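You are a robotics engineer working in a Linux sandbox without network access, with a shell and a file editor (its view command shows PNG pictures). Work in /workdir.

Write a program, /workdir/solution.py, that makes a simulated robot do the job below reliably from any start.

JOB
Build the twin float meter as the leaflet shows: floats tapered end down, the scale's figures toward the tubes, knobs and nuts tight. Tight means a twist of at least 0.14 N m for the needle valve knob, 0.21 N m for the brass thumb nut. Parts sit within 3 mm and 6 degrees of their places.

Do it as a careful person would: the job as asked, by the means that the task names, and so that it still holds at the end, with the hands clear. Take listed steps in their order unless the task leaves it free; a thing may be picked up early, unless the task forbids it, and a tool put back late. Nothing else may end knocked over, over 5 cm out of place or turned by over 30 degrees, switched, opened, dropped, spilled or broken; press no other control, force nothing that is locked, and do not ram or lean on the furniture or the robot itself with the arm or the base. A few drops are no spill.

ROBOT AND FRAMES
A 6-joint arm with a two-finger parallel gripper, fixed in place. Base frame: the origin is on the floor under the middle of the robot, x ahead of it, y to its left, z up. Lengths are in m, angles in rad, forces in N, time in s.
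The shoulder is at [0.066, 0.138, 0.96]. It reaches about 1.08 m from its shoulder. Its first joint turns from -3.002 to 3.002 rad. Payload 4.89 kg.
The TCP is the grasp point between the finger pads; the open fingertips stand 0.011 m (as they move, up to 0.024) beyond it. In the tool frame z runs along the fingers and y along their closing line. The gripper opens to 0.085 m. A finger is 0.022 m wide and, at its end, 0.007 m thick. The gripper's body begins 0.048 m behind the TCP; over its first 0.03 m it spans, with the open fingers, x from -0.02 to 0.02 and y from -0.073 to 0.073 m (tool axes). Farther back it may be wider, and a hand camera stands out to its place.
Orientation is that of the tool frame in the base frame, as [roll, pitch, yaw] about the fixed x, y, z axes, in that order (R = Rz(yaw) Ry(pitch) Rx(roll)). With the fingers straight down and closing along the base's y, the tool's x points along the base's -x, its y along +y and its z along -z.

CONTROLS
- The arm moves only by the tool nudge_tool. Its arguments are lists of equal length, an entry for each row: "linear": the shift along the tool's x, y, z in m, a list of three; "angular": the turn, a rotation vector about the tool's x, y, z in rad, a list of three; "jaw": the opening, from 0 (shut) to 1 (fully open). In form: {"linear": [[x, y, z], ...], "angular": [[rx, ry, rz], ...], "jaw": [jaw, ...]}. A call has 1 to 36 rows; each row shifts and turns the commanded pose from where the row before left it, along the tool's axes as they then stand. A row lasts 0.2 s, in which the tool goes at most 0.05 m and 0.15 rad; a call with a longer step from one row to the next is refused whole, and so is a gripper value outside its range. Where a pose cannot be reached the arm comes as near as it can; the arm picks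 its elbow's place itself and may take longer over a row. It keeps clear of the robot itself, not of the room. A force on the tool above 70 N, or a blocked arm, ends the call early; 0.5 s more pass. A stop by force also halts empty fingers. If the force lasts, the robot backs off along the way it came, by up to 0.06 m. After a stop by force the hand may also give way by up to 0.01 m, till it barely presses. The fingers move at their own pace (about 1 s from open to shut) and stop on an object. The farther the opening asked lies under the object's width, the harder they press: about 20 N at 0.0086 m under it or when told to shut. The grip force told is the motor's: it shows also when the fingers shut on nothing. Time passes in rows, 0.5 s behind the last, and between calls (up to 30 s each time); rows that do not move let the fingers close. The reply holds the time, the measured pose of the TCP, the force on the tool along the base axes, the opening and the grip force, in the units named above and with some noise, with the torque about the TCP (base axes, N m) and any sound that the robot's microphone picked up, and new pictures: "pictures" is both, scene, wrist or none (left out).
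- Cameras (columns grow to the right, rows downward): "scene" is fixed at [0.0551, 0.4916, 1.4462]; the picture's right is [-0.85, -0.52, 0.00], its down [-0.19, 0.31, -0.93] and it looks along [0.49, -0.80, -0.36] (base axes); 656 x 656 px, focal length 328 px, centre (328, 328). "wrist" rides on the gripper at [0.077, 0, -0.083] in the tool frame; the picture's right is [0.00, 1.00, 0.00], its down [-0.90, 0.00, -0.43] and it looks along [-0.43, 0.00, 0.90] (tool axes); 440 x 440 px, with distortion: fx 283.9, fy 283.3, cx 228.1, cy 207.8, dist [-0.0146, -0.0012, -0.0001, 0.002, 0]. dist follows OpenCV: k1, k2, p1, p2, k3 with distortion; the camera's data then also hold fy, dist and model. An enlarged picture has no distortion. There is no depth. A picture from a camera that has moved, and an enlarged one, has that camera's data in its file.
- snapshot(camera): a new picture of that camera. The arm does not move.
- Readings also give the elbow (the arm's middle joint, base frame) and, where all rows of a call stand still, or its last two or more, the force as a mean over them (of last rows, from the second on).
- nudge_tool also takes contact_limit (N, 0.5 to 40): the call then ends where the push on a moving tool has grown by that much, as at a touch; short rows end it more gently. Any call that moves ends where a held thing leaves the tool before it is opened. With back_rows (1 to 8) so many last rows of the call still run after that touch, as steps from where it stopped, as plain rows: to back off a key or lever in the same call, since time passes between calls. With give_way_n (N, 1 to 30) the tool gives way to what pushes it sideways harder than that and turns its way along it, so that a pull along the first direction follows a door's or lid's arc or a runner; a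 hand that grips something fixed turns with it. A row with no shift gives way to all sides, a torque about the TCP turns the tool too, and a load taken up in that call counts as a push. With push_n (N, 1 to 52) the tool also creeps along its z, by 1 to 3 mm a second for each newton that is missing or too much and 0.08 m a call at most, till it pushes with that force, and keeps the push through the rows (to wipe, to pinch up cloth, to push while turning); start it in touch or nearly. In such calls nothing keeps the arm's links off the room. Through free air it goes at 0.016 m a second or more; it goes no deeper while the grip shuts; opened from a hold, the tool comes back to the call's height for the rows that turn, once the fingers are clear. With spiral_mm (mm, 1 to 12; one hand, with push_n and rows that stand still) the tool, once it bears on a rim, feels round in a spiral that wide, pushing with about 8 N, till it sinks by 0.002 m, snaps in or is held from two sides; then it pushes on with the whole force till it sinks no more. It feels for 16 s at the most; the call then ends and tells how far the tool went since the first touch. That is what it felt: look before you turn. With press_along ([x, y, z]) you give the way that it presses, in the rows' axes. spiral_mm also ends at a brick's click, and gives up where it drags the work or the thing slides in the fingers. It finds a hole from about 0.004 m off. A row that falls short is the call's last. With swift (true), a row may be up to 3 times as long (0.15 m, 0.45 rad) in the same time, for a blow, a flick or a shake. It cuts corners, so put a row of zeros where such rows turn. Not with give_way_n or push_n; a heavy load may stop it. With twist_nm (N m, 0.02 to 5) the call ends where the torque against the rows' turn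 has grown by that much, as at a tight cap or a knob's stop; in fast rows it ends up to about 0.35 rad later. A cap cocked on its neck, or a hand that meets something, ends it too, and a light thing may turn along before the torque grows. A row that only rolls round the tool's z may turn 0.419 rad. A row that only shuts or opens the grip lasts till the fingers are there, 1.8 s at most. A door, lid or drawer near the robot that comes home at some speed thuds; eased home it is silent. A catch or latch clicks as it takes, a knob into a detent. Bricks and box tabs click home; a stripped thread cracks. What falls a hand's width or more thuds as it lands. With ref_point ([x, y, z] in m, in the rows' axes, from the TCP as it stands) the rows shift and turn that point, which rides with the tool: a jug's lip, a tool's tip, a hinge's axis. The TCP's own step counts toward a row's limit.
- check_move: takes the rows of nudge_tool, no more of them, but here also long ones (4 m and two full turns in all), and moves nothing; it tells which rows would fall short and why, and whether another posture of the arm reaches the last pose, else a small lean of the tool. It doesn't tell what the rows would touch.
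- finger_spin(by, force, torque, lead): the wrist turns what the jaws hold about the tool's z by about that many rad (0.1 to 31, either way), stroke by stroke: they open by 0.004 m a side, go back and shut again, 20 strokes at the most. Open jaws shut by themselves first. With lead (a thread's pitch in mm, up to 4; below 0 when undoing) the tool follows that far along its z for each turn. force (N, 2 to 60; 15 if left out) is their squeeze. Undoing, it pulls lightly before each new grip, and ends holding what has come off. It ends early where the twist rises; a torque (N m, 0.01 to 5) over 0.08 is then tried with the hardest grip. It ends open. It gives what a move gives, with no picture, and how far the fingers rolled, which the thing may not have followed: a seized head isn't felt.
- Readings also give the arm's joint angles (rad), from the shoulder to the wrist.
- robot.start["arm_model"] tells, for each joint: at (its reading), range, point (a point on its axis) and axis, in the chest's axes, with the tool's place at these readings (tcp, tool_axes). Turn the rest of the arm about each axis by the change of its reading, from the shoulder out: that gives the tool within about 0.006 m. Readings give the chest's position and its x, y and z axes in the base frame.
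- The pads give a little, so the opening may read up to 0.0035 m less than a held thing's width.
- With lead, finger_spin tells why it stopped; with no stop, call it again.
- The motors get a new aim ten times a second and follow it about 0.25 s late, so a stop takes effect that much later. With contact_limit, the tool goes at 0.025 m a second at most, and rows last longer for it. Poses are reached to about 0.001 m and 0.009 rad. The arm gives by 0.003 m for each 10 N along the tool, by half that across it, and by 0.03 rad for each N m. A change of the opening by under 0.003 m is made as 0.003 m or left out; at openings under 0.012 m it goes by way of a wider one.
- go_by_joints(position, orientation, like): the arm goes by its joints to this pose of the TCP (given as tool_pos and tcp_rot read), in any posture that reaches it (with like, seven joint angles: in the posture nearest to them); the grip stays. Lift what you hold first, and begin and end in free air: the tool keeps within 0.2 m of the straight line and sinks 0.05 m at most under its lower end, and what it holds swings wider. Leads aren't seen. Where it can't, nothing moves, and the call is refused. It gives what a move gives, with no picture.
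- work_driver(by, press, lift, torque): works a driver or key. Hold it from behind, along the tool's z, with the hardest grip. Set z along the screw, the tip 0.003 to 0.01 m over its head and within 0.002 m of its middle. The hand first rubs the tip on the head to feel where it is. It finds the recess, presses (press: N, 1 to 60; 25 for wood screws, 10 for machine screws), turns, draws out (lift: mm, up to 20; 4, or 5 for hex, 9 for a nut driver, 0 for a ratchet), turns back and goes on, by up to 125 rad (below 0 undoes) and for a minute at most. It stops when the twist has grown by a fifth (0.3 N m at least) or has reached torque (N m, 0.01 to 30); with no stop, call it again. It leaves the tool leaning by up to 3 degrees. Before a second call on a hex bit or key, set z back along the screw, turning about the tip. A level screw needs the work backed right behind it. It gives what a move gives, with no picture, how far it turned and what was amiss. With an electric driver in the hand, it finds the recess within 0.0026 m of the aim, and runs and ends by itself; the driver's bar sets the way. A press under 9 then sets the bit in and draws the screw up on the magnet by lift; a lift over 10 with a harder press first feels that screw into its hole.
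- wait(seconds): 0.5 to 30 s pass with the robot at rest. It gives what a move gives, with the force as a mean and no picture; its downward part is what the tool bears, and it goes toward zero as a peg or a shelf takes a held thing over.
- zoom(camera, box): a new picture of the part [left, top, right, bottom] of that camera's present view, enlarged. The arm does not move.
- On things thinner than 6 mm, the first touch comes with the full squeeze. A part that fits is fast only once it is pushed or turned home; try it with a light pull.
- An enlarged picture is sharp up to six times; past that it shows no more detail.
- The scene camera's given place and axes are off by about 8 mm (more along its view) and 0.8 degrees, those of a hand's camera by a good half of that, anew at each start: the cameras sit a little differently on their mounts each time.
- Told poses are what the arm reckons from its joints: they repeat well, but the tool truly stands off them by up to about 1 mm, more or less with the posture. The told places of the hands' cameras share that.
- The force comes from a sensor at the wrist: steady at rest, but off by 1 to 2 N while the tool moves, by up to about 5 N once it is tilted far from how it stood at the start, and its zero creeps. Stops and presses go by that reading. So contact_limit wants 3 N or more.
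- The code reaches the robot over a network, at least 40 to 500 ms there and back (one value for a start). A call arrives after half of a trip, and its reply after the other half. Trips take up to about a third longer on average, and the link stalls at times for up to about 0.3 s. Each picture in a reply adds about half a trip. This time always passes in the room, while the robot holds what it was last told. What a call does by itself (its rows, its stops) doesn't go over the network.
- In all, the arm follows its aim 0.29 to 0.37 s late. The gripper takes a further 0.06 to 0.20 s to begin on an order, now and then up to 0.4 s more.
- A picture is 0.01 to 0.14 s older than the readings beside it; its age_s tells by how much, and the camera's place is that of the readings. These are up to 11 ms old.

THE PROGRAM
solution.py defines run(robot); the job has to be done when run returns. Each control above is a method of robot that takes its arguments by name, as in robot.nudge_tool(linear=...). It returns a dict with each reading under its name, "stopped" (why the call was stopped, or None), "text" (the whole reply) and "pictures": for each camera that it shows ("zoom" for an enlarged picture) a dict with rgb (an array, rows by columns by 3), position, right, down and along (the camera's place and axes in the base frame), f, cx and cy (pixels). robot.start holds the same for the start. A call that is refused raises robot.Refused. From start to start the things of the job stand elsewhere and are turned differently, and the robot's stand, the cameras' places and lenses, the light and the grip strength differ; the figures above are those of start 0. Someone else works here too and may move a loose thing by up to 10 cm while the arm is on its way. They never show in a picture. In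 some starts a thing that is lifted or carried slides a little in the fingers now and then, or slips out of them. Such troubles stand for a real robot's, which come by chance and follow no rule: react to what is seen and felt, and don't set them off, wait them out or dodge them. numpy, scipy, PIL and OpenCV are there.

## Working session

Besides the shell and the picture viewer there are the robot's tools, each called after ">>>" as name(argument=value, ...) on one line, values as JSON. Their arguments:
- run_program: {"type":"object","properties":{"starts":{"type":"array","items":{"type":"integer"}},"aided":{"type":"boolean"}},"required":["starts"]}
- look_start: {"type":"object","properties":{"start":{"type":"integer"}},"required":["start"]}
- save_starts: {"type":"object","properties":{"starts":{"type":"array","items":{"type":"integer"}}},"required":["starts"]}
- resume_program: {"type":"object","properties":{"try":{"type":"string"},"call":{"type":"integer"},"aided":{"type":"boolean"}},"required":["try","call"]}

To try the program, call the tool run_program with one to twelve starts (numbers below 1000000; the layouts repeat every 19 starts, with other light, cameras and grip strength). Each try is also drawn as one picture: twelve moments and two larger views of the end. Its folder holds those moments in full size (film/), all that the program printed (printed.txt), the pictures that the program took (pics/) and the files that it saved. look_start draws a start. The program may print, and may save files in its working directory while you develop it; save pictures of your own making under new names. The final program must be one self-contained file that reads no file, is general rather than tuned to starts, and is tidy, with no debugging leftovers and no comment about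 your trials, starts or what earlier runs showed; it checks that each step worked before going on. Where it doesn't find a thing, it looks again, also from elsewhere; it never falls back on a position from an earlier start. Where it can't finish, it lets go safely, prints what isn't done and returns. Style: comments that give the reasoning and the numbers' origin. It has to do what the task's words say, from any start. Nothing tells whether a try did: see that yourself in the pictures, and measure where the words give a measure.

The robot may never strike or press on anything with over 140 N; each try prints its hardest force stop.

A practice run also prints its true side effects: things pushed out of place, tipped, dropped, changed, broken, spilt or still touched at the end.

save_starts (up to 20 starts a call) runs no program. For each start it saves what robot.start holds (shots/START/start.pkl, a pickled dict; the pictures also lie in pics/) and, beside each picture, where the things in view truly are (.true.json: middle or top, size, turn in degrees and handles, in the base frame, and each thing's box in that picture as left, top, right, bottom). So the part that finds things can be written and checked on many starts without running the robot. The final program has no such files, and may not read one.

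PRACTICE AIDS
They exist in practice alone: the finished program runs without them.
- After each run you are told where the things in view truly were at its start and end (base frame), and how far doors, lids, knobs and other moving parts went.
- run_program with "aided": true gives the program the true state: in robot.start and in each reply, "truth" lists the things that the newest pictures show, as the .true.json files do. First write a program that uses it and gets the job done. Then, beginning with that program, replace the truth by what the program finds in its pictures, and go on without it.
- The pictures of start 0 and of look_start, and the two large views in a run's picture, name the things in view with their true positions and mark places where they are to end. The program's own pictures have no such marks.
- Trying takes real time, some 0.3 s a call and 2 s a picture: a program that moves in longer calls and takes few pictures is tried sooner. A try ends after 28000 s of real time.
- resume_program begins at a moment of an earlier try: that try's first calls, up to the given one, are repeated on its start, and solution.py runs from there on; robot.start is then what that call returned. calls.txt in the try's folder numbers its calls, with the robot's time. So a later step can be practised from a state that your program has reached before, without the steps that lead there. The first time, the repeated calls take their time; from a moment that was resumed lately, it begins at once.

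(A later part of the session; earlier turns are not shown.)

```bash
cd /workdir; cat dev/p30_vision.py dev/p40_arm.py
```

```text
# ------------------------------------------------------------------ pictures

FAINT = 0.006  # the faintest edge, in tone per pixel: about twice what grain gives


class View:
    """A picture without distortion, and where its camera stood.

    The camera's frame has x to the picture's right, y down and z along the view. The mount is
    shared by all views of one camera.
    """
    SECTORS = 8

    def __init__(self, picture, mount):
        self.rgb, self.mount = picture["rgb"], mount
        self.f, self.centre = picture["f"], np.array([picture["cx"], picture["cy"]]) - 0.5
        u, _, vt = np.linalg.svd(np.c_[picture["right"], picture["down"], picture["along"]])
        self.told = Pose(picture["position"], u @ vt)
        self.side = self.rgb.shape[0]
        # A root evens out the contrast between dark and bright parts of the picture.
        self.tone = cv2.GaussianBlur((self.rgb.astype(np.float32) / 255 + 0.03) ** 0.7, (0, 0), 0.8)
        self.hand_depth = np.full(self.rgb.shape[:2], np.inf, np.float32)
        self.hsv = None

    def likeness(self, paint):
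        """How much each pixel looks like the paint, from 0 to 1."""
        if self.hsv is None:
            balanced = cv2.GaussianBlur(self.rgb * (self.mount.gain / 255).astype(np.float32), (0, 0), 1.2)
            self.hsv = cv2.cvtColor(balanced, cv2.COLOR_RGB2HSV)
            self.hsv[..., 0] = (self.hsv[..., 0] + 60) % 360 - 60
            self.hsv[..., 1] = 1 - np.abs(1 - self.hsv[..., 1]) ** self.mount.vividness
        # The median drops the thin seams in which two other colours mix to this one.
        return cv2.medianBlur(paint.likeness(self.hsv), 5)

    def edge_maps(self):
        """For step edges and dark lines, and for each sector of their normal: where they are, 0 to 255."""
        dx, dy = (cv2.Sobel(self.tone, -1, *order, scale=1 / 8) for order in ((1, 0), (0, 1)))
        strength, grey = np.sqrt((dx ** 2 + dy ** 2).sum(2)) + 1e-6, self.tone.mean(2)
        crest = (strength / cv2.dilate(strength, np.ones((5, 5)))) ** 4 * np.minimum(strength / (4 * FAINT), 1)
        maps = np.zeros((2, self.SECTORS, *grey.shape), np.uint8)
        for k in range(self.SECTORS):
            x, y, _ = heading(np.pi * k / self.SECTORS).tolist()
            beside = [cv2.warpAffine(grey, np.array([[1, 0, s * x], [0, 1, s * y]]), grey.shape,
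                                     borderMode=cv2.BORDER_REPLICATE) for s in (-2, 2)]
            step = crest * (((x * dx + y * dy) ** 2).sum(2) / strength ** 2) ** 4
            line = np.clip((np.minimum(*beside) - grey - FAINT) / (4 * FAINT), 0, 1)
            for kind, found in ((STEP_EDGE, step), (DARK_LINE, line)):
                maps[kind, k] = 255 * cv2.GaussianBlur(cv2.dilate(found, np.ones((3, 3))), (0, 0), 1)
        return maps

    def outline(self, points):
        """The convex outline of points in the picture, in sixteenths of a pixel."""
        return cv2.convexHull(np.rint(16 * np.clip(self.project(points), -5e4, 5e4)).astype(np.int32))

    def note_hand(self, balls):
        """Marks how far off the hand is wherever it is in the picture."""
        depth, pixels = self.camera.local(balls[:, :3])[:, 2], self.project(balls[:, :3])
        radii = (1.7 * MM + 2.5 * balls[:, 3]) * self.f / np.maximum(depth, 0.01)
        inside = (depth > 0.03) & (np.abs(pixels - self.side / 2).max(1) < self.side / 2 + radii)
        for k in sorted(np.flatnonzero(inside), key=lambda k: -depth[k]):
            cv2.circle(self.hand_depth, np.rint(pixels[k]).astype(int).tolist(), int(radii[k]) + 1, float(depth[k]), -1)

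    @property
    def camera(self):
        return self.told @ self.mount.error

    def project(self, points):
        q = self.camera.local(points)
        return self.centre + self.f * q[..., :2] / np.maximum(q[..., 2:], 0.005)

    def scale(self, point):
        """Pixels per metre at a point."""
        return self.f / max(self.camera.local(point)[2], 0.005)

    def rays(self, pixels):
        flat = (np.asarray(pixels, float) - self.centre) / self.f
        return unit(np.concatenate([flat, np.ones_like(flat[..., :1])], -1)) @ self.camera.R.T

    def on_plane(self, pixels, height):
        eye, rays = self.camera.p, self.rays(pixels)
        return eye + rays * (height - eye[2]) / np.minimum(rays[..., 2:], -0.02)

    def shows(self, points, border=2):
        """Which points fall inside the picture and aren't behind the gripper."""
        pixels = self.project(points)
        inside = ((pixels > border) & (pixels < self.side - 1 - border)).all(-1)
        at = np.clip(np.rint(pixels), 0, self.side - 1).astype(int)
        depth = self.camera.local(points)[..., 2]
        return inside & (depth > 0.01) & (depth < self.hand_depth[at[..., 1], at[..., 0]])

    def sample(self, image, pixels):
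        pixels = np.asarray(pixels, np.float32)
        return cv2.remap(image, pixels[..., 0], pixels[..., 1], cv2.INTER_LINEAR, borderMode=cv2.BORDER_REPLICATE)


class Mount:
    """What is learnt about a camera: how it sits against its told place, and what makes its colours true."""

    def __init__(self):
        self.error, self.gain, self.vividness = Pose(), np.ones(3), 1.0


def seen_contour(view, shape, pose, others=()):
    """The shape's contour in the outer frame, less what the other (shape, pose) pairs hide."""
    eye = view.camera.p
    contour = shape.contour(pose.local(eye)).placed(pose)
    contour = contour[view.shows(contour.points)]
    for other, place in others:
        for solid in other.opaque:
            contour = contour[~blocked(contour.points, eye, solid, place, skin=-0.5 * MM)]
    return contour


class Match:
    """For each point of a contour, the picture's edge that lies across it within reach (m)."""

    def __init__(self, view, contour, reach):
        self.view, self.points = view, contour.points
        pixels = view.project(contour.points)
        along = unit(view.project(contour.points + 1e-4 * contour.tangents) - pixels)
        self.normals = np.c_[-along[:, 1], along[:, 0]]
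        self.scale = view.scale(contour.points.mean(0))
        span = max(reach * self.scale, 2.0)
        steps = np.arange(-int(span) - 3, int(span) + 4)
        across = pixels[:, None] + steps[:, None] * self.normals[:, None]
        tone = sum(view.sample(view.tone, across + s * along[:, None]) for s in (-2, 0, 2)) / 3
        step = np.linalg.norm(tone[:, 3:-1] - tone[:, 1:-3], axis=2) / 2
        grey = tone.mean(2)
        line = (np.minimum(grey[:, :-4], grey[:, 4:]) - grey[:, 2:-2]) / 1.5
        response = np.where((contour.kinds == DARK_LINE)[:, None], line, step)
        left, middle, right = response[:, :-2], response[:, 1:-1], response[:, 2:]
        offsets = steps[3:-3]
        peak = (middle >= left) & (middle > right) & (middle > FAINT)
        merit = peak * np.maximum(middle, 0) ** 0.5 * np.exp(-(offsets / span) ** 2)
        rows, best = np.arange(len(pixels)), merit.argmax(1)
        a, b, c = left[rows, best], middle[rows, best], right[rows, best]
        found = merit[rows, best] > 0
        self.offsets = found * (offsets[best] + np.clip(0.5 * (a - c) / np.minimum(a - 2 * b + c, -1e-9), -1, 1))
        self.strength = found * np.clip(b / (4 * FAINT), 0, 1)
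        self.targets = pixels + self.offsets[:, None] * self.normals

    def weights(self, spread):
        """Weights that fade for edges farther off than the spread (m)."""
        return self.strength / (1 + (self.offsets / max(spread * self.scale, 0.6)) ** 2) ** 2

    def slopes(self, about):
        """How each offset (m) shrinks with a shift and a turn of the contour about a point."""
        camera = self.view.camera
        q = camera.local(self.points)
        n = self.normals
        push = np.c_[n, -(n * q[:, :2]).sum(1) / q[:, 2]] @ camera.R.T * (self.view.f / self.scale / q[:, 2:])
        return np.c_[push, np.cross(self.points - about, push)]


class Fit:
    """Moves a pose till the shape's contour lies on the pictures' edges.

    `reaches` (mm) narrow from round to round; before them, each picture is searched as far as
    `search` (mm) for where the contour fits as a whole. `stiffness` ties the shifts and turns
    along `axes` to the first pose, each worth so many edge points (turns as if on a 10 mm
    arm). Told places are off by up to 1 mm with the posture, so each view keeps a small shift of
    its own, in `slack`. `support` is the share of the contour that lies on edges.
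    """
    LEVER = np.array([1, 1, 1, 0.01, 0.01, 0.01]) ** 2
    SLACK_STIFFNESS = 3.0

    def __init__(self, views, shape, pose, reaches, stiffness=(0, 0, 0, 0, 0, 0), others=(), search=0, axes=np.eye(3)):
        self.views, self.shape, self.others, self.first = views, shape, others, pose
        self.pose, self.slack, self.support, self.points = pose, np.zeros((len(views), 3)), 0.0, 0
        both = np.kron(np.eye(2), axes)
        self.ties = np.eye(6 + 3 * len(views)) * (self.SLACK_STIFFNESS if len(views) > 1 else 1e4)
        self.ties[:6, :6] = both * (stiffness * self.LEVER) @ both.T
        if search:
            self.slack += [self.search(view, search * MM) for view in views]
        for reach in reaches:
            self.step(reach * MM)

    def search(self, view, reach):
        contour, middle = seen_contour(view, self.shape, self.pose, self.others), self.pose(self.shape.middle)
        if len(contour.points) < 6:
            return np.zeros(3)
        span = int(min(reach * view.scale(middle), 80)) + 1
        pixels = view.project(contour.points)
        along = view.project(contour.points + 1e-4 * contour.tangents) - pixels
        sectors = np.rint(np.arctan2(along[:, 0], -along[:, 1]) / np.pi * view.SECTORS).astype(int) % view.SECTORS
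        maps, total = np.pad(view.edge_maps, [(0, 0), (0, 0), (span, span), (span, span)]), 0.0
        for kind, sector, (column, row) in zip(contour.kinds, sectors, np.rint(pixels).astype(int)):
            total = total + maps[kind, sector, row:row + 2 * span + 1, column:column + 2 * span + 1].astype(np.float32)
        # Of two places that fit alike, the nearer wins.
        away = np.indices(total.shape)[::-1] - span
        best = (total * (1 - 0.15 * (away ** 2).sum(0) / span ** 2)).argmax()
        return view.camera.R[:, :2] @ away.reshape(2, -1)[:, best] / view.scale(middle)

    def step(self, reach):
        middle, count = self.pose(self.shape.middle), len(self.views)
        gone = np.r_[middle - self.first(self.shape.middle), turn_vector(self.pose.R @ self.first.R.T), self.slack.ravel()]
        normal, pull = self.ties + 0.1 * np.diag(np.r_[self.LEVER, np.ones(3 * count)]), -self.ties @ gone
        supports = [[0.0]]
        for k, view in enumerate(self.views):
            contour = seen_contour(view, self.shape, self.pose.shifted(self.slack[k]), self.others)
            if len(contour.points) >= 6:
                match = Match(view, contour, reach)
                weights, slopes = match.weights(reach / 2), match.slopes(middle + self.slack[k])
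                slopes = np.c_[slopes, np.kron(np.eye(count)[k], slopes[:, :3])]
                normal += slopes.T @ (slopes * weights[:, None])
                pull += slopes.T @ (weights * match.offsets / match.scale)
                supports.append(match.weights(0.35 * MM))
        step = np.linalg.solve(normal, pull)
        self.pose, self.slack = self.pose.turned(step[3:6], middle).shifted(step[:3]), self.slack + step[6:].reshape(-1, 3)
        supports = np.concatenate(supports)
        self.support, self.points = float(supports.mean()), len(supports)


class Plan:
    """A square grid over a level plane, on which pictures are redrawn as if seen from above."""

    def __init__(self, middle, half, cell):
        self.cell, self.corner = cell, np.asarray(middle[:2]) - half
        count = round(2 * half / cell)
        self.places = self.corner + cell * np.dstack(np.meshgrid(np.arange(count), np.arange(count)))

    def at(self, height):
        return np.dstack([self.places, np.full(self.places.shape[:2], height)])

    def draw(self, view, image, height, unseen=0.0):
        points = self.at(height)
        drawn = view.sample(image.astype(np.float32), view.project(points))
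        drawn[~view.shows(points)] = unseen
        return drawn

    def find(self, drawn, pattern, yaws):
        """Where a pattern fits best, as (likeness, x, y, yaw); it lists rectangles (x0, x1, y0, y1, value)."""
        best = (-np.inf,)
        half = int(np.hypot(*np.abs([r[:4] for r in pattern]).reshape(-1, 2, 2).max((0, 2))) * MM / self.cell) + 1
        around = np.dstack(np.meshgrid(*[np.arange(-half, half + 1)] * 2)) * self.cell / MM
        for yaw in yaws:
            x, y = np.moveaxis(around @ turn(yaw * EZ)[:2, :2], -1, 0)
            kernel = np.zeros(x.shape, np.float32)
            for x0, x1, y0, y1, value in pattern:
                kernel[(x > x0) & (x < x1) & (y > y0) & (y < y1)] = value
            # The light and the dark part of the pattern count the same.
            kernel /= np.where(kernel > 0, kernel[kernel > 0].sum(), -kernel[kernel < 0].sum())
            _, likeness, _, (column, row) = cv2.minMaxLoc(cv2.filter2D(drawn, -1, kernel, borderType=cv2.BORDER_CONSTANT))
            best = max(best, (likeness, *self.places[row, column], yaw))
        return best


# ------------------------------------------------------------------- the arm

FULL_GAP = 85 * MM
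STILL = np.zeros(3)


def fingertip(gap):
    """How far the fingertips stand beyond the TCP: the fingers swing on links of 57.5 mm."""
    return float(np.sqrt(57.5 ** 2 - (gap / MM / 2 - 5.5) ** 2) - 33) * MM


def shell(outline, half_width, spacing):
    """Points all over a slab whose (y, z) outline is given; it reaches half_width(z) to each side."""
    outline = np.array(outline, np.float32)
    rim = np.concatenate([np.linspace(a, b, int(np.linalg.norm(b - a) / spacing) + 1, endpoint=False)
                          for a, b in zip(outline, np.roll(outline, -1, 0))])
    low, high = outline.min(0), outline.max(0)
    face = [(y, z) for y in np.arange(low[0], high[0], spacing) for z in np.arange(low[1], high[1], spacing)
            if cv2.pointPolygonTest(outline, (float(y), float(z)), True) > spacing / 2]
    points = [(s * half_width(z), y, z) for y, z in face for s in (-1, 1)]
    for y, z in rim:
        points += [(x, y, z) for x in np.linspace(-half_width(z), half_width(z), int(2 * half_width(z) / spacing) + 2)]
    return np.array(points)


@functools.lru_cache(None)
def gripper_balls(gap_mm):
    """The hand's surface as small balls (x, y, z, radius) in the tool frame, at an opening.

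    The sizes come from the task's figures and from pictures of the hand. Where the balls lie
    far apart, or the sizes are less sure, their radius makes up for it.
    """
    face, tip = gap_mm / 2, fingertip(gap_mm * MM) / MM
    knuckle = np.interp(gap_mm, (0, 40, 85), (63, 69, 72)), np.interp(gap_mm, (0, 40, 85), (-66, -77, -90))
    finger = [
        (shell([(face, tip), (face + 7, tip), (face + 7, tip - 38), (face, tip - 38)], lambda z: 11, 2.5), 0.0),
        (shell([(face + 7, tip - 7), (face + 13, tip - 7), (face + 28, tip - 40), (face + 7, tip - 40)],
               lambda z: 7.5, 3.5), 0.5),
        (shell([(face, tip - 40), (face + 28, tip - 40), (face + 35, tip - 53), knuckle, (45, -104), (0, -104), (0, -48)],
               lambda z: np.interp(z, (-70, -40, -30), (19.5, 18, 13.5)), 6), 1.5)]
    pieces = [(points * [1, s, 1], radius) for points, radius in finger for s in (-1, 1)]
    pieces.append((np.concatenate([circle(0, 0, z, 35, 28).points / MM for z in range(-180, -90, 10)]), 4.0))
    for near, far, low, high, half in ((66, 96, -119, -88, 20), (35, 66, -119, -92, 14), (-55, -32, -123, -87, 16)):
        block = shell([(near, low), (far, low), (far, high), (near, high)], lambda z, half=half: half, 6)
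        pieces.append((block[:, [1, 0, 2]], 2.0))
    return np.concatenate([np.c_[points, np.full(len(points), radius)] for points, radius in pieces]) * MM


class Linkage:
    """The arm's joints: after the first, three parallel axes, then an offset wrist."""
    STRETCH = 0.25  # the least bend of the elbow that is used: a straight arm can't follow a line
    RESERVE = 0.08  # of each joint's range
    FOLD = 2.5  # of the fifth joint: from 2.6 rad on the camera may meet the forearm
    # How far the first joint can turn, by the shoulder's angle, before the forearm meets the pedestal's mast.
    MAST = (-0.1, 0.2, 0.5, 0.8), (-1.8, -1.86, -1.86, -1.92)

    def __init__(self, start):
        model = start["arm_model"]
        point, axis = np.array(model["point"]), np.array(model["axis"])
        self.root = start["chest position"] + point[0]
        self.upper, self.fore = (np.linalg.norm(np.cross(point[b] - point[a], axis[1])) for a, b in ((1, 3), (3, 4)))
        self.side = (point[5] - point[0]) @ axis[1]
        self.offset = abs((point[6] - point[5]) @ axis[5])
        self.hand = (model["tcp"] - point[5]) @ axis[6]
        self.low, self.high = np.delete(model["range"], 2, 0).T + [[self.RESERVE], [-self.RESERVE]]
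        self.low[2], self.high[4] = self.STRETCH, self.FOLD

    def wrist(self, position, z):
        """The wrist's middle, the first joint's angle, the parallel axes and the wrist's offset."""
        middle = position - self.hand * z
        out = middle - self.root
        azimuth = np.arctan2(out[1], out[0]) - np.arcsin(min(self.side / np.hypot(*out[:2]), 1))
        across = heading(azimuth + np.pi / 2)
        return middle, azimuth, across, unit(np.cross(z, across))

    def roll(self, pose):
        ahead = self.wrist(pose.p, pose.axis)[3]
        return float(np.arctan2(ahead @ pose.R[:, 1], -ahead @ pose.R[:, 0]))

    def rolled(self, position, z, roll):
        x = turn(z * roll) @ -self.wrist(position, z)[3]
        return Pose(position, np.c_[x, np.cross(z, x), z])

    def solve(self, pose):
        """The joint angles for a pose and balls round the forearm and wrist, or None out of reach."""
        middle, azimuth, across, ahead = self.wrist(pose.p, pose.axis)
        corner, forward = middle - self.offset * ahead, heading(azimuth)
        far, high = (corner - self.root) @ forward, corner[2] - self.root[2]
        bend = (far ** 2 + high ** 2 - self.upper ** 2 - self.fore ** 2) / (2 * self.upper * self.fore)
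        elbow = np.arccos(np.clip(bend, -1, 1))
        shoulder = np.arctan2(far, high) - np.arctan2(self.fore * np.sin(elbow), self.upper + self.fore * np.cos(elbow))
        angles = np.array([azimuth, shoulder, elbow, shoulder + elbow + np.arctan2(ahead[2], ahead @ forward),
                           angle(pose.axis, across), self.roll(pose)])
        if (angles < self.low).any() or (angles > self.high).any() or azimuth < np.interp(shoulder, *self.MAST):
            return None
        joint = self.root + self.upper * (np.sin(shoulder) * forward + np.cos(shoulder) * EZ)
        chain = [joint, corner - self.side * across, corner, middle - 0.02 * pose.axis, middle + 0.06 * pose.axis]
        centres = np.concatenate([np.linspace(a, b, 6) for a, b in zip(chain, chain[1:])])
        return angles, np.c_[centres, np.full(len(centres), 0.052)]

    def way(self, a, b, stride, swerve):
        """Poses after a up to b, on a straight line; the last joint keeps within its range."""
        tilt, rolls = swing(a.axis, b.axis), (self.roll(a), self.roll(b))
        count = int(max(np.linalg.norm(b.p - a.p) / stride,
                        (np.linalg.norm(tilt) + abs(rolls[1] - rolls[0])) / swerve)) + 1
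        return [self.rolled(a.p + t * (b.p - a.p), turn(t * tilt) @ a.axis, rolls[0] + t * (rolls[1] - rolls[0]))
                for t in np.arange(1, count + 1) / count]


class Arm:
    """Moves the tool, and keeps the latest readings.

    Rows count from the commanded pose, which isn't told; `aim` keeps track of it. Each move ends
    about 0.25 mm off it, so to plan from the measured pose would double that error.
    """
    ROWS = 36

    def __init__(self, robot):
        self.robot, self.linkage = robot, Linkage(robot.start)
        self.note(robot.start)
        self.aim, self.opening = self.pose, self.gap

    def note(self, reply):
        self.pose = Pose(reply["tool_pos"], Rotation.from_euler("xyz", reply["tcp_rot"]).as_matrix())
        self.force, self.torque = np.array(reply["wrist_force"]), np.array(reply["ft_torque"])
        self.gap, self.stopped = reply["finger_gap"], reply["stopped"]
        self.reply = reply  #D

    def send(self, rows, **options):
        """Runs rows of (shift, spin, opening), given in the tool's axes. False if it was stopped."""
        for first in range(0, len(rows), self.ROWS):
            shifts, spins, openings = (np.array(column, float) for column in zip(*rows[first:first + self.ROWS]))
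            self.note(self.robot.nudge_tool(linear=shifts.tolist(), angular=spins.tolist(),
                                            jaw=np.clip(openings / FULL_GAP, 0, 1).tolist(), **options))
            self.opening = openings[-1]
            for shift, spin in zip(shifts, spins):
                self.aim = self.aim @ Pose(shift, turn(spin))
            off = self.pose.p - self.aim.p, turn_vector(self.pose.R @ self.aim.R.T)
            if not self.stopped and (np.linalg.norm(off[0]) > 6 * MM or np.linalg.norm(off[1]) > 0.06):
                self.stopped = "it fell short of its aim"
                say("SHORT", mm(off[0]), off[1].round(2), self.reply["text"][:300])  #D
            if self.stopped:
                self.aim = self.pose
                return False
            if np.linalg.norm(self.force) < 2.5:
                self.aim = Pose(self.aim.p + off[0] / 4, turn(off[1] / 4) @ self.aim.R)
        return True

    def follow(self, poses, rest=2, **options):
        """Runs through the poses, a row each, then stands for some rows. False if it was stopped."""
        rows = []
        for a, b in zip([self.aim] + poses, poses):
            shift, spin = b.p - a.p, turn_vector(a.R.T @ b.R)
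            # A row takes 0.05 m and 0.15 rad at most.
            count = int(max(np.linalg.norm(shift) / 0.049, np.linalg.norm(spin) / 0.149)) + 1
            rows += [(shift / count @ a.R @ turn(spin * k / count), spin / count, self.opening) for k in range(count)]
        return self.send(rows + [(STILL, STILL, self.opening)] * rest, **options)

    def line(self, goal, stride=0.02, **options):
        """A straight, short move, at a stride (m) a row."""
        start, spin = self.aim, turn_vector(goal.R @ self.aim.R.T)
        count = int(max(np.linalg.norm(goal.p - start.p) / stride, np.linalg.norm(spin) / 0.1)) + 1
        return self.follow([Pose(start.p + t * (goal.p - start.p), turn(t * spin) @ start.R)
                            for t in np.arange(1, count + 1) / count], **options)

    def rise(self, by):
        return self.line(self.aim.shifted(by * EZ), 0.01)

    def set_gap(self, gap):
        self.opening = gap
        self.follow([])
```

```bash
cd /workdir; cat dev/p50_world.py dev/p60_grips.py
```

```text
# ------------------------------------------------------- what stands where

class Trouble(Exception):
    """A step didn't work; the message says what was seen or felt."""


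class NoWay(Trouble):
    """The arm can't get there; nothing has moved."""


class NotSeen(Trouble):
    """A part that was felt to go into its place doesn't show there."""


class Thing:
    def __init__(self, name, shape, pose=None, coats=()):
        self.name, self.shape, self.pose, self.coats = name, shape, pose, coats

    @property
    def middle(self):
        return self.pose(self.shape.middle)

    def distance(self, points):
        return np.min([solid.distance(self.pose.local(points)) for solid in self.shape.solids], 0)

    def balls(self):
        """Balls that cover the thing, in its own frame."""
        size = self.shape.high - self.shape.low
        counts = np.ceil(size / (8 * MM)).astype(int)
        cells = (np.indices(counts).reshape(3, -1).T + 0.5) / counts
        return np.c_[self.shape.low + cells * size, np.full(len(cells), 4 * MM)]


class Part(Thing):
    def __init__(self, kind, pose=None):
        super().__init__(kind.name, kind.shape, pose, [Coat(None, kind.hull)])
        self.kind = kind
        self.on_base = None  # once it is mounted: its pose in the base's frame
        self.turning = 0.0  # how far it has been screwed in


class Seat:
    """A pose for parts of some kinds, on a carrier or in the room, and how far (mm) below its rim that is."""

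    def __init__(self, kinds, local, carrier=None, depth=0):
        self.kinds, self.local, self.carrier, self.depth = kinds, local, carrier, depth * MM

    @property
    def pose(self):
        return self.local if self.carrier is None else self.carrier.pose @ self.local


def at_mm(x, y, z):
    return Pose(np.array([x, y, z]) * MM)


def placed(balls, pose):
    return np.c_[pose(balls[:, :3]), balls[:, 3]]


class Obstacles:
    """The solids of some things, as they stand now, and the bench's top."""
    FAR = 25 * MM

    def __init__(self, things, bench_height):
        self.bench_height = bench_height
        self.solids = [(solid, thing.pose) for thing in things for solid in thing.shape.solids]
        corners = np.array([pose(box_corners(solid)) for solid, pose in self.solids]).reshape(-1, 8, 3)
        self.low, self.high = corners.min(1) - self.FAR, corners.max(1) + self.FAR

    def gaps(self, balls):
        """The least gap of a set of balls (or of each of several sets) to each solid nearby."""
        x, y, z, radius = np.moveaxis(balls, -1, 0)
        gaps = [(z - radius).min(-1) - self.bench_height]
        low, high = np.array([[c.min(), c.max()] for c in (x, y, z)]).T
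        for k in np.flatnonzero(((self.low < high) & (self.high > low)).all(1)):
            (x0, y0, _), (x1, y1, z1) = self.low[k], self.high[k]
            near = (z < z1) & (x > x0) & (x < x1) & (y > y0) & (y < y1)
            if near.any():
                solid, pose = self.solids[k]
                gap = np.full(near.shape, self.FAR)
                gap[near] = solid.distance(pose.local(balls[near][:, :3])) - radius[near]
                gaps.append(gap.min(-1))
        return np.array(gaps)

    def clearance(self, balls):
        return self.gaps(balls).min(0)

    def crowding(self, balls):
        """A cost for passing near things: about 1 for each at 1 mm, and no way at all under that."""
        gaps = self.gaps(balls)
        return np.where(gaps.min(0) < 0.8 * MM, np.inf, np.exp((MM - np.maximum(gaps, 0)) / (3 * MM)).sum(0))


class World:
    """All that is known of the bench, and the arm that moves over it."""

    def __init__(self, robot):
        self.robot, self.arm = robot, Arm(robot)
        self.bench_height = BENCH_HEIGHT
        self.base = Thing("meter base", BASE, None, BASE_COATS)
        self.things, self.parts, self.holders = [], [], []
        self.held, self.in_hand = None, None
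        self.failed = []  # poses of the tool at which the present part couldn't be taken

    def standing(self, *but):
        return [t for t in [self.base] + self.things + self.parts
                if t.pose is not None and t is not self.held and t not in but]

    def move_base(self, pose):
        self.base.pose = pose
        for part in self.parts:
            if part.on_base is not None:
                part.pose = pose @ part.on_base

    def obstacles(self, *but):
        return Obstacles(self.standing(*but), self.bench_height)

    def floor(self, point):
        """The height of the broad, level surface at or under a point."""
        tops = [thing.pose.p[2] + solid.high[2] for thing in self.standing() if thing.shape.opaque
                for solid in thing.shape.solids if isinstance(solid, Box) and min((solid.high - solid.low)[:2]) > 0.1
                and solid.distance(np.r_[thing.pose.local(point)[:2], solid.high[2]]) <= 0]
        return max([self.bench_height] + [top for top in tops if top < point[2] + 3 * MM])

    def moving_balls(self):
        balls = gripper_balls(round(self.arm.gap / MM))
        return balls if self.held is None else np.r_[balls, placed(self.held.balls(), self.in_hand)]

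    def clearance(self, pose, balls, obstacles):
        """Of the hand and the arm at a pose of the tool; below zero also where it is out of reach."""
        posture = self.arm.linkage.solve(pose)
        return -1.0 if posture is None else obstacles.clearance(np.r_[placed(balls, pose), posture[1]])

    def climb(self, pose, height, balls):
        """Corner poses from a pose up to a height. Near the mast the arm swings away from it. Where the
        reach ends, the hand leans toward the robot about its lowest point, and then is drawn toward it."""
        linkage = self.arm.linkage
        line = [pose.shifted(up * EZ) for up in np.linspace(0, max(height - pose.p[2], 0), 25)]
        straight = next((p for p in line[::-1] if linkage.solve(p) is not None), pose)
        top, inward = line[-1], unit((linkage.root - pose.p) * [1, 1, 0])
        away = max(linkage.MAST[1]) + 0.05 - linkage.wrist(top.p, top.axis)[1]
        if away > 0:
            top = top.turned(away * EZ, linkage.root)
        foot = min(top(balls[::5, :3]), key=lambda point: point[2])
        for k in range(24):
            if linkage.solve(top) is not None:
                break
            moved = top.turned(0.05 * np.cross(EZ, inward), foot) if k < 6 else top.shifted(0.015 * inward)
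            top = linkage.rolled(moved.p, moved.axis, linkage.roll(top))
        return [pose, straight, top]

    def route(self, goal, balls):
        """Corner poses of the lowest clear way to the goal: those up and across, and those down again.

        Nothing on the bench overhangs, so straight up and down are clear wherever their ends are.
        """
        start, way = self.arm.aim, self.arm.linkage.way
        obstacles = self.obstacles()
        for height in np.arange(min(start.p[2], goal.p[2]), max(start.p[2], goal.p[2]) + 0.3, 0.025):
            up, down = self.climb(start, height, balls), self.climb(goal, height, balls)
            legs = [(up[2], down[2], 15 * MM)] + [(a, b, np.clip(self.clearance(a, balls, obstacles) / 2, 0, 15 * MM))
                                                  for _, a, b in (up, down) if a is not b]
            if all(self.clearance(pose, balls, obstacles) > room
                   for a, b, room in legs for pose in way(a, b, 0.02, 0.12) + [a] * (a is up[2])):
                return up + down[2:], down[::-1]
        raise NoWay("no clear way for the arm")

    def travel(self, goal, gap=None):
        """Goes to a pose by a clear way; on top of it the fingers take on a new opening, if one is given."""
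        if self.held is not None:
            # The part may have slid in the fingers, so it comes down slowly and stops at a touch.
            across, down = self.route(goal, self.moving_balls())
            self.pass_through(across)
            self.pass_through(down, contact_limit=8)
        elif gap is None or abs(gap - self.arm.gap) < 1.5 * MM:
            across, down = self.route(goal, self.moving_balls())
            self.pass_through(across + down[1:])
        else:
            across, down = self.route(goal, np.r_[self.moving_balls(), gripper_balls(round(gap / MM))])
            self.pass_through(across)
            self.arm.set_gap(gap)
            self.pass_through(down)

    def pass_through(self, corners, **options):
        poses = []
        for a, b in zip(corners, corners[1:]):
            if np.linalg.norm(b.p - a.p) > 0.1 * MM or not np.allclose(a.R, b.R, atol=1e-3):
                # The arm follows late and cuts corners, so it stands a row at each.
                poses += self.arm.linkage.way(a, b, 0.04, 0.14) + [b]
        if poses and not self.arm.follow(poses, rest=1, **options):
            raise Trouble(f"the arm was stopped on its way: {self.arm.stopped}")


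# --------------------------------------------------------------------- grips

class Grip:
    """How the tool sits on a part (`tool`, in the part's frame), but for its azimuth round the axis."""

    def __init__(self, kind, tool):
        self.kind, self.tool = kind, tool
        self.turns = azimuth_turns(kind)
        # The pads are 22 mm wide and 38 mm long; a margin of 1 mm allows for a miss.
        x, _, z = tool.local(np.outer(np.arange(*kind.band, 0.5 * MM) + 0.25 * MM, EZ)).T
        depth = fingertip(kind.width) - z
        on_pad = (np.abs(x) < 10 * MM) & (depth > 0) & (depth < 36 * MM)
        self.bearing = 0.5 * MM * on_pad.sum()
        self.cost = np.inf
        if on_pad.any():
            # A good grip bears on a good length of the part, well within the pads' edges.
            ample = min(0.75 * np.ptp(kind.band), max(0.28 * kind.band[1], 10 * MM))
            inside = np.minimum(11 * MM - np.abs(x), depth)[on_pad].max()
            self.cost = (3 * max(1 - self.bearing / ample, 0) ** 2 + 3 * max(1 - inside / (7 * MM), 0) ** 2
                         + 0.4 * (x[on_pad].mean() / (8 * MM)) ** 2 + 0.1 * angle(tool.axis, -EZ))

    def clear_of_palm(self):
        balls = gripper_balls(round(self.kind.width / MM))
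        body = balls[balls[:, 3] > MM]
        return (self.kind.shape.solids[0].distance(self.tool(body[:, :3])) > body[:, 3]).all()

    def spread(self, balls, part_pose):
        """Where balls that ride with the tool are, for each azimuth."""
        centres = self.tool(balls[:, :3]) @ (part_pose.R @ self.turns).transpose(0, 2, 1) + part_pose.p
        return np.dstack([centres, np.tile(balls[:, 3], (len(self.turns), 1))])

    def slants(self, part_pose):
        """How far the tool leans off the vertical, for each azimuth."""
        return np.arccos(np.clip(-(self.turns @ self.tool.axis) @ part_pose.R[2], -1, 1))


@functools.lru_cache(None)
def azimuth_turns(kind):
    return np.array([turn((azimuth - kind.azimuths[0]) * EZ) for azimuth in kind.azimuths])


@functools.lru_cache(None)
def grips_of(kind):
    """All grips that bear on 4 mm of the part or more. The fingers close square to its axis, and
    lean about that closing line; a spot near the part's top lies some depth behind their tips."""
    spot = max(kind.band.mean(), kind.band[1] - 14 * MM) * EZ
    grips = []
    for lean in np.radians(np.arange(-170, 181, 10)):
        R = turn(kind.azimuths[0] * EZ) @ np.diag([1, -1, -1]) @ turn(lean * EY)
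        for depth, aside in itertools.product((-2, -0.5, 1, 2.5, 4, 5.5, 7, 9, 13), (0, -4, 4, -7, 7)):
            grips.append(Grip(kind, Pose(spot - R @ [aside * MM, 0, fingertip(kind.width) - depth * MM], R)))
    return [grip for grip in grips if grip.bearing >= 4 * MM]


@functools.lru_cache(None)
def swept_balls(open_mm, shut_mm):
    """The open hand, and its pads where they end up: they reach farther as they close."""
    shut = gripper_balls(shut_mm)
    return np.r_[gripper_balls(open_mm), shut[shut[:, 3] == 0][::3]]


class Stance:
    """The tool at a part, with the opening that the fingers have while they are off it."""

    def __init__(self, cost=np.inf, pose=None, gap=None):
        self.cost, self.pose, self.gap = cost, pose, gap


STANDOFF = 40 * MM
STEEPEST = 1.75  # the tool leans at most a little beyond the level


def best_stance(world, grip, part_pose, obstacles, allowed=True, limit=np.inf):
    """The cheapest way to have a grip on a part at a pose, if one costs less than the limit."""
    best, linkage = Stance(limit), world.arm.linkage
    width, slants = round(grip.kind.width / MM), grip.slants(part_pose)
    for room, price in ((11, 0.0), (6, 0.5)):
        gap = min(width + room, 85)
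        balls = swept_balls(gap, width)
        fixed = np.where(allowed & (slants < STEEPEST), price + 2 * slants ** 2, np.inf)
        if fixed.min() >= best.cost:
            break
        # A few of the balls give a bound that rules out most azimuths quickly.
        bounds = fixed + obstacles.crowding(grip.spread(balls[::11], part_pose))
        for k in np.argsort(bounds):
            if bounds[k] >= best.cost:
                break
            pose = part_pose @ Pose(R=grip.turns[k]) @ grip.tool
            posture = linkage.solve(pose)
            if posture is None or linkage.solve(pose.shifted(STANDOFF * EZ)) is None:
                continue
            # With the last joint near its middle, the camera is on the robot's side.
            strain = 0.06 * posture[0][5] ** 2 + 1.5 * sum(
                np.linalg.norm(pose.p - other.p) < 0.02 and np.trace(pose.R.T @ other.R) > 2.8 for other in world.failed)
            if bounds[k] + strain < best.cost:
                cost = fixed[k] + strain + obstacles.crowding(np.r_[placed(balls, pose), posture[1]])
                if cost < best.cost:
                    best = Stance(cost, pose, gap * MM)
    return best if best.pose is not None else Stance()


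class Move:
    """A way to take a part from where it is to a goal: the stance for taking it, and the cost of it all."""

    def __init__(self, cost=np.inf, start=None, take=None, grip=None):
        self.cost, self.start, self.take, self.grip = cost, start, take, grip


def plan_move(world, part, goal, limit=np.inf):
    """The cheapest move of a part to a pose, if one costs less than the limit."""
    kind, obstacles, best = part.kind, world.obstacles(part), Move()
    tips = np.array([(x, s * (kind.width / 2 + y), fingertip(kind.width), 0)
                     for x in (-11 * MM, 0, 11 * MM) for y in (0, 10 * MM) for s in (-1, 1)])
    starts = [part.pose] + [part.pose.turned(np.pi * part.pose.R[:, 0], part.middle)] * kind.mirrored
    # A plate keeps its face to the front: then the hand's azimuth is the same at both ends.
    choices = np.eye(2, dtype=bool) if kind.plate else [True]
    for start in sorted(starts, key=lambda pose: angle(pose.axis, goal.axis)):
        grips = [g for g in grips_of(kind) if max(g.slants(start).min(), g.slants(goal).min()) < STEEPEST
                 and g.cost + 2 * g.slants(start).min() ** 2 + 2 * g.slants(goal).min() ** 2 < limit]
        if not grips:
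            continue
        # The fingertips alone tell what each grip costs at the least, so few have to be tried in full.
        taking, leaving = ((2 * np.array([g.slants(pose) for g in grips]) ** 2
                            + obstacles.crowding(np.array([g.spread(tips, pose) for g in grips]))).min(1)
                           for pose in (start, goal))
        bounds = taking + leaving + [g.cost for g in grips]
        for k in np.argsort(bounds):
            grip = grips[k]
            if bounds[k] >= limit:
                break
            for allowed in choices if grip.clear_of_palm else ():
                take = best_stance(world, grip, start, obstacles, allowed, limit - grip.cost - leaving[k])
                if take.pose is not None:
                    leave = best_stance(world, grip, goal, obstacles, allowed, limit - grip.cost - take.cost)
                    if leave.pose is not None:
                        best = Move(grip.cost + take.cost + leave.cost, start, take, grip)
                        limit = 0.9 * best.cost - 0.05
    return best
```

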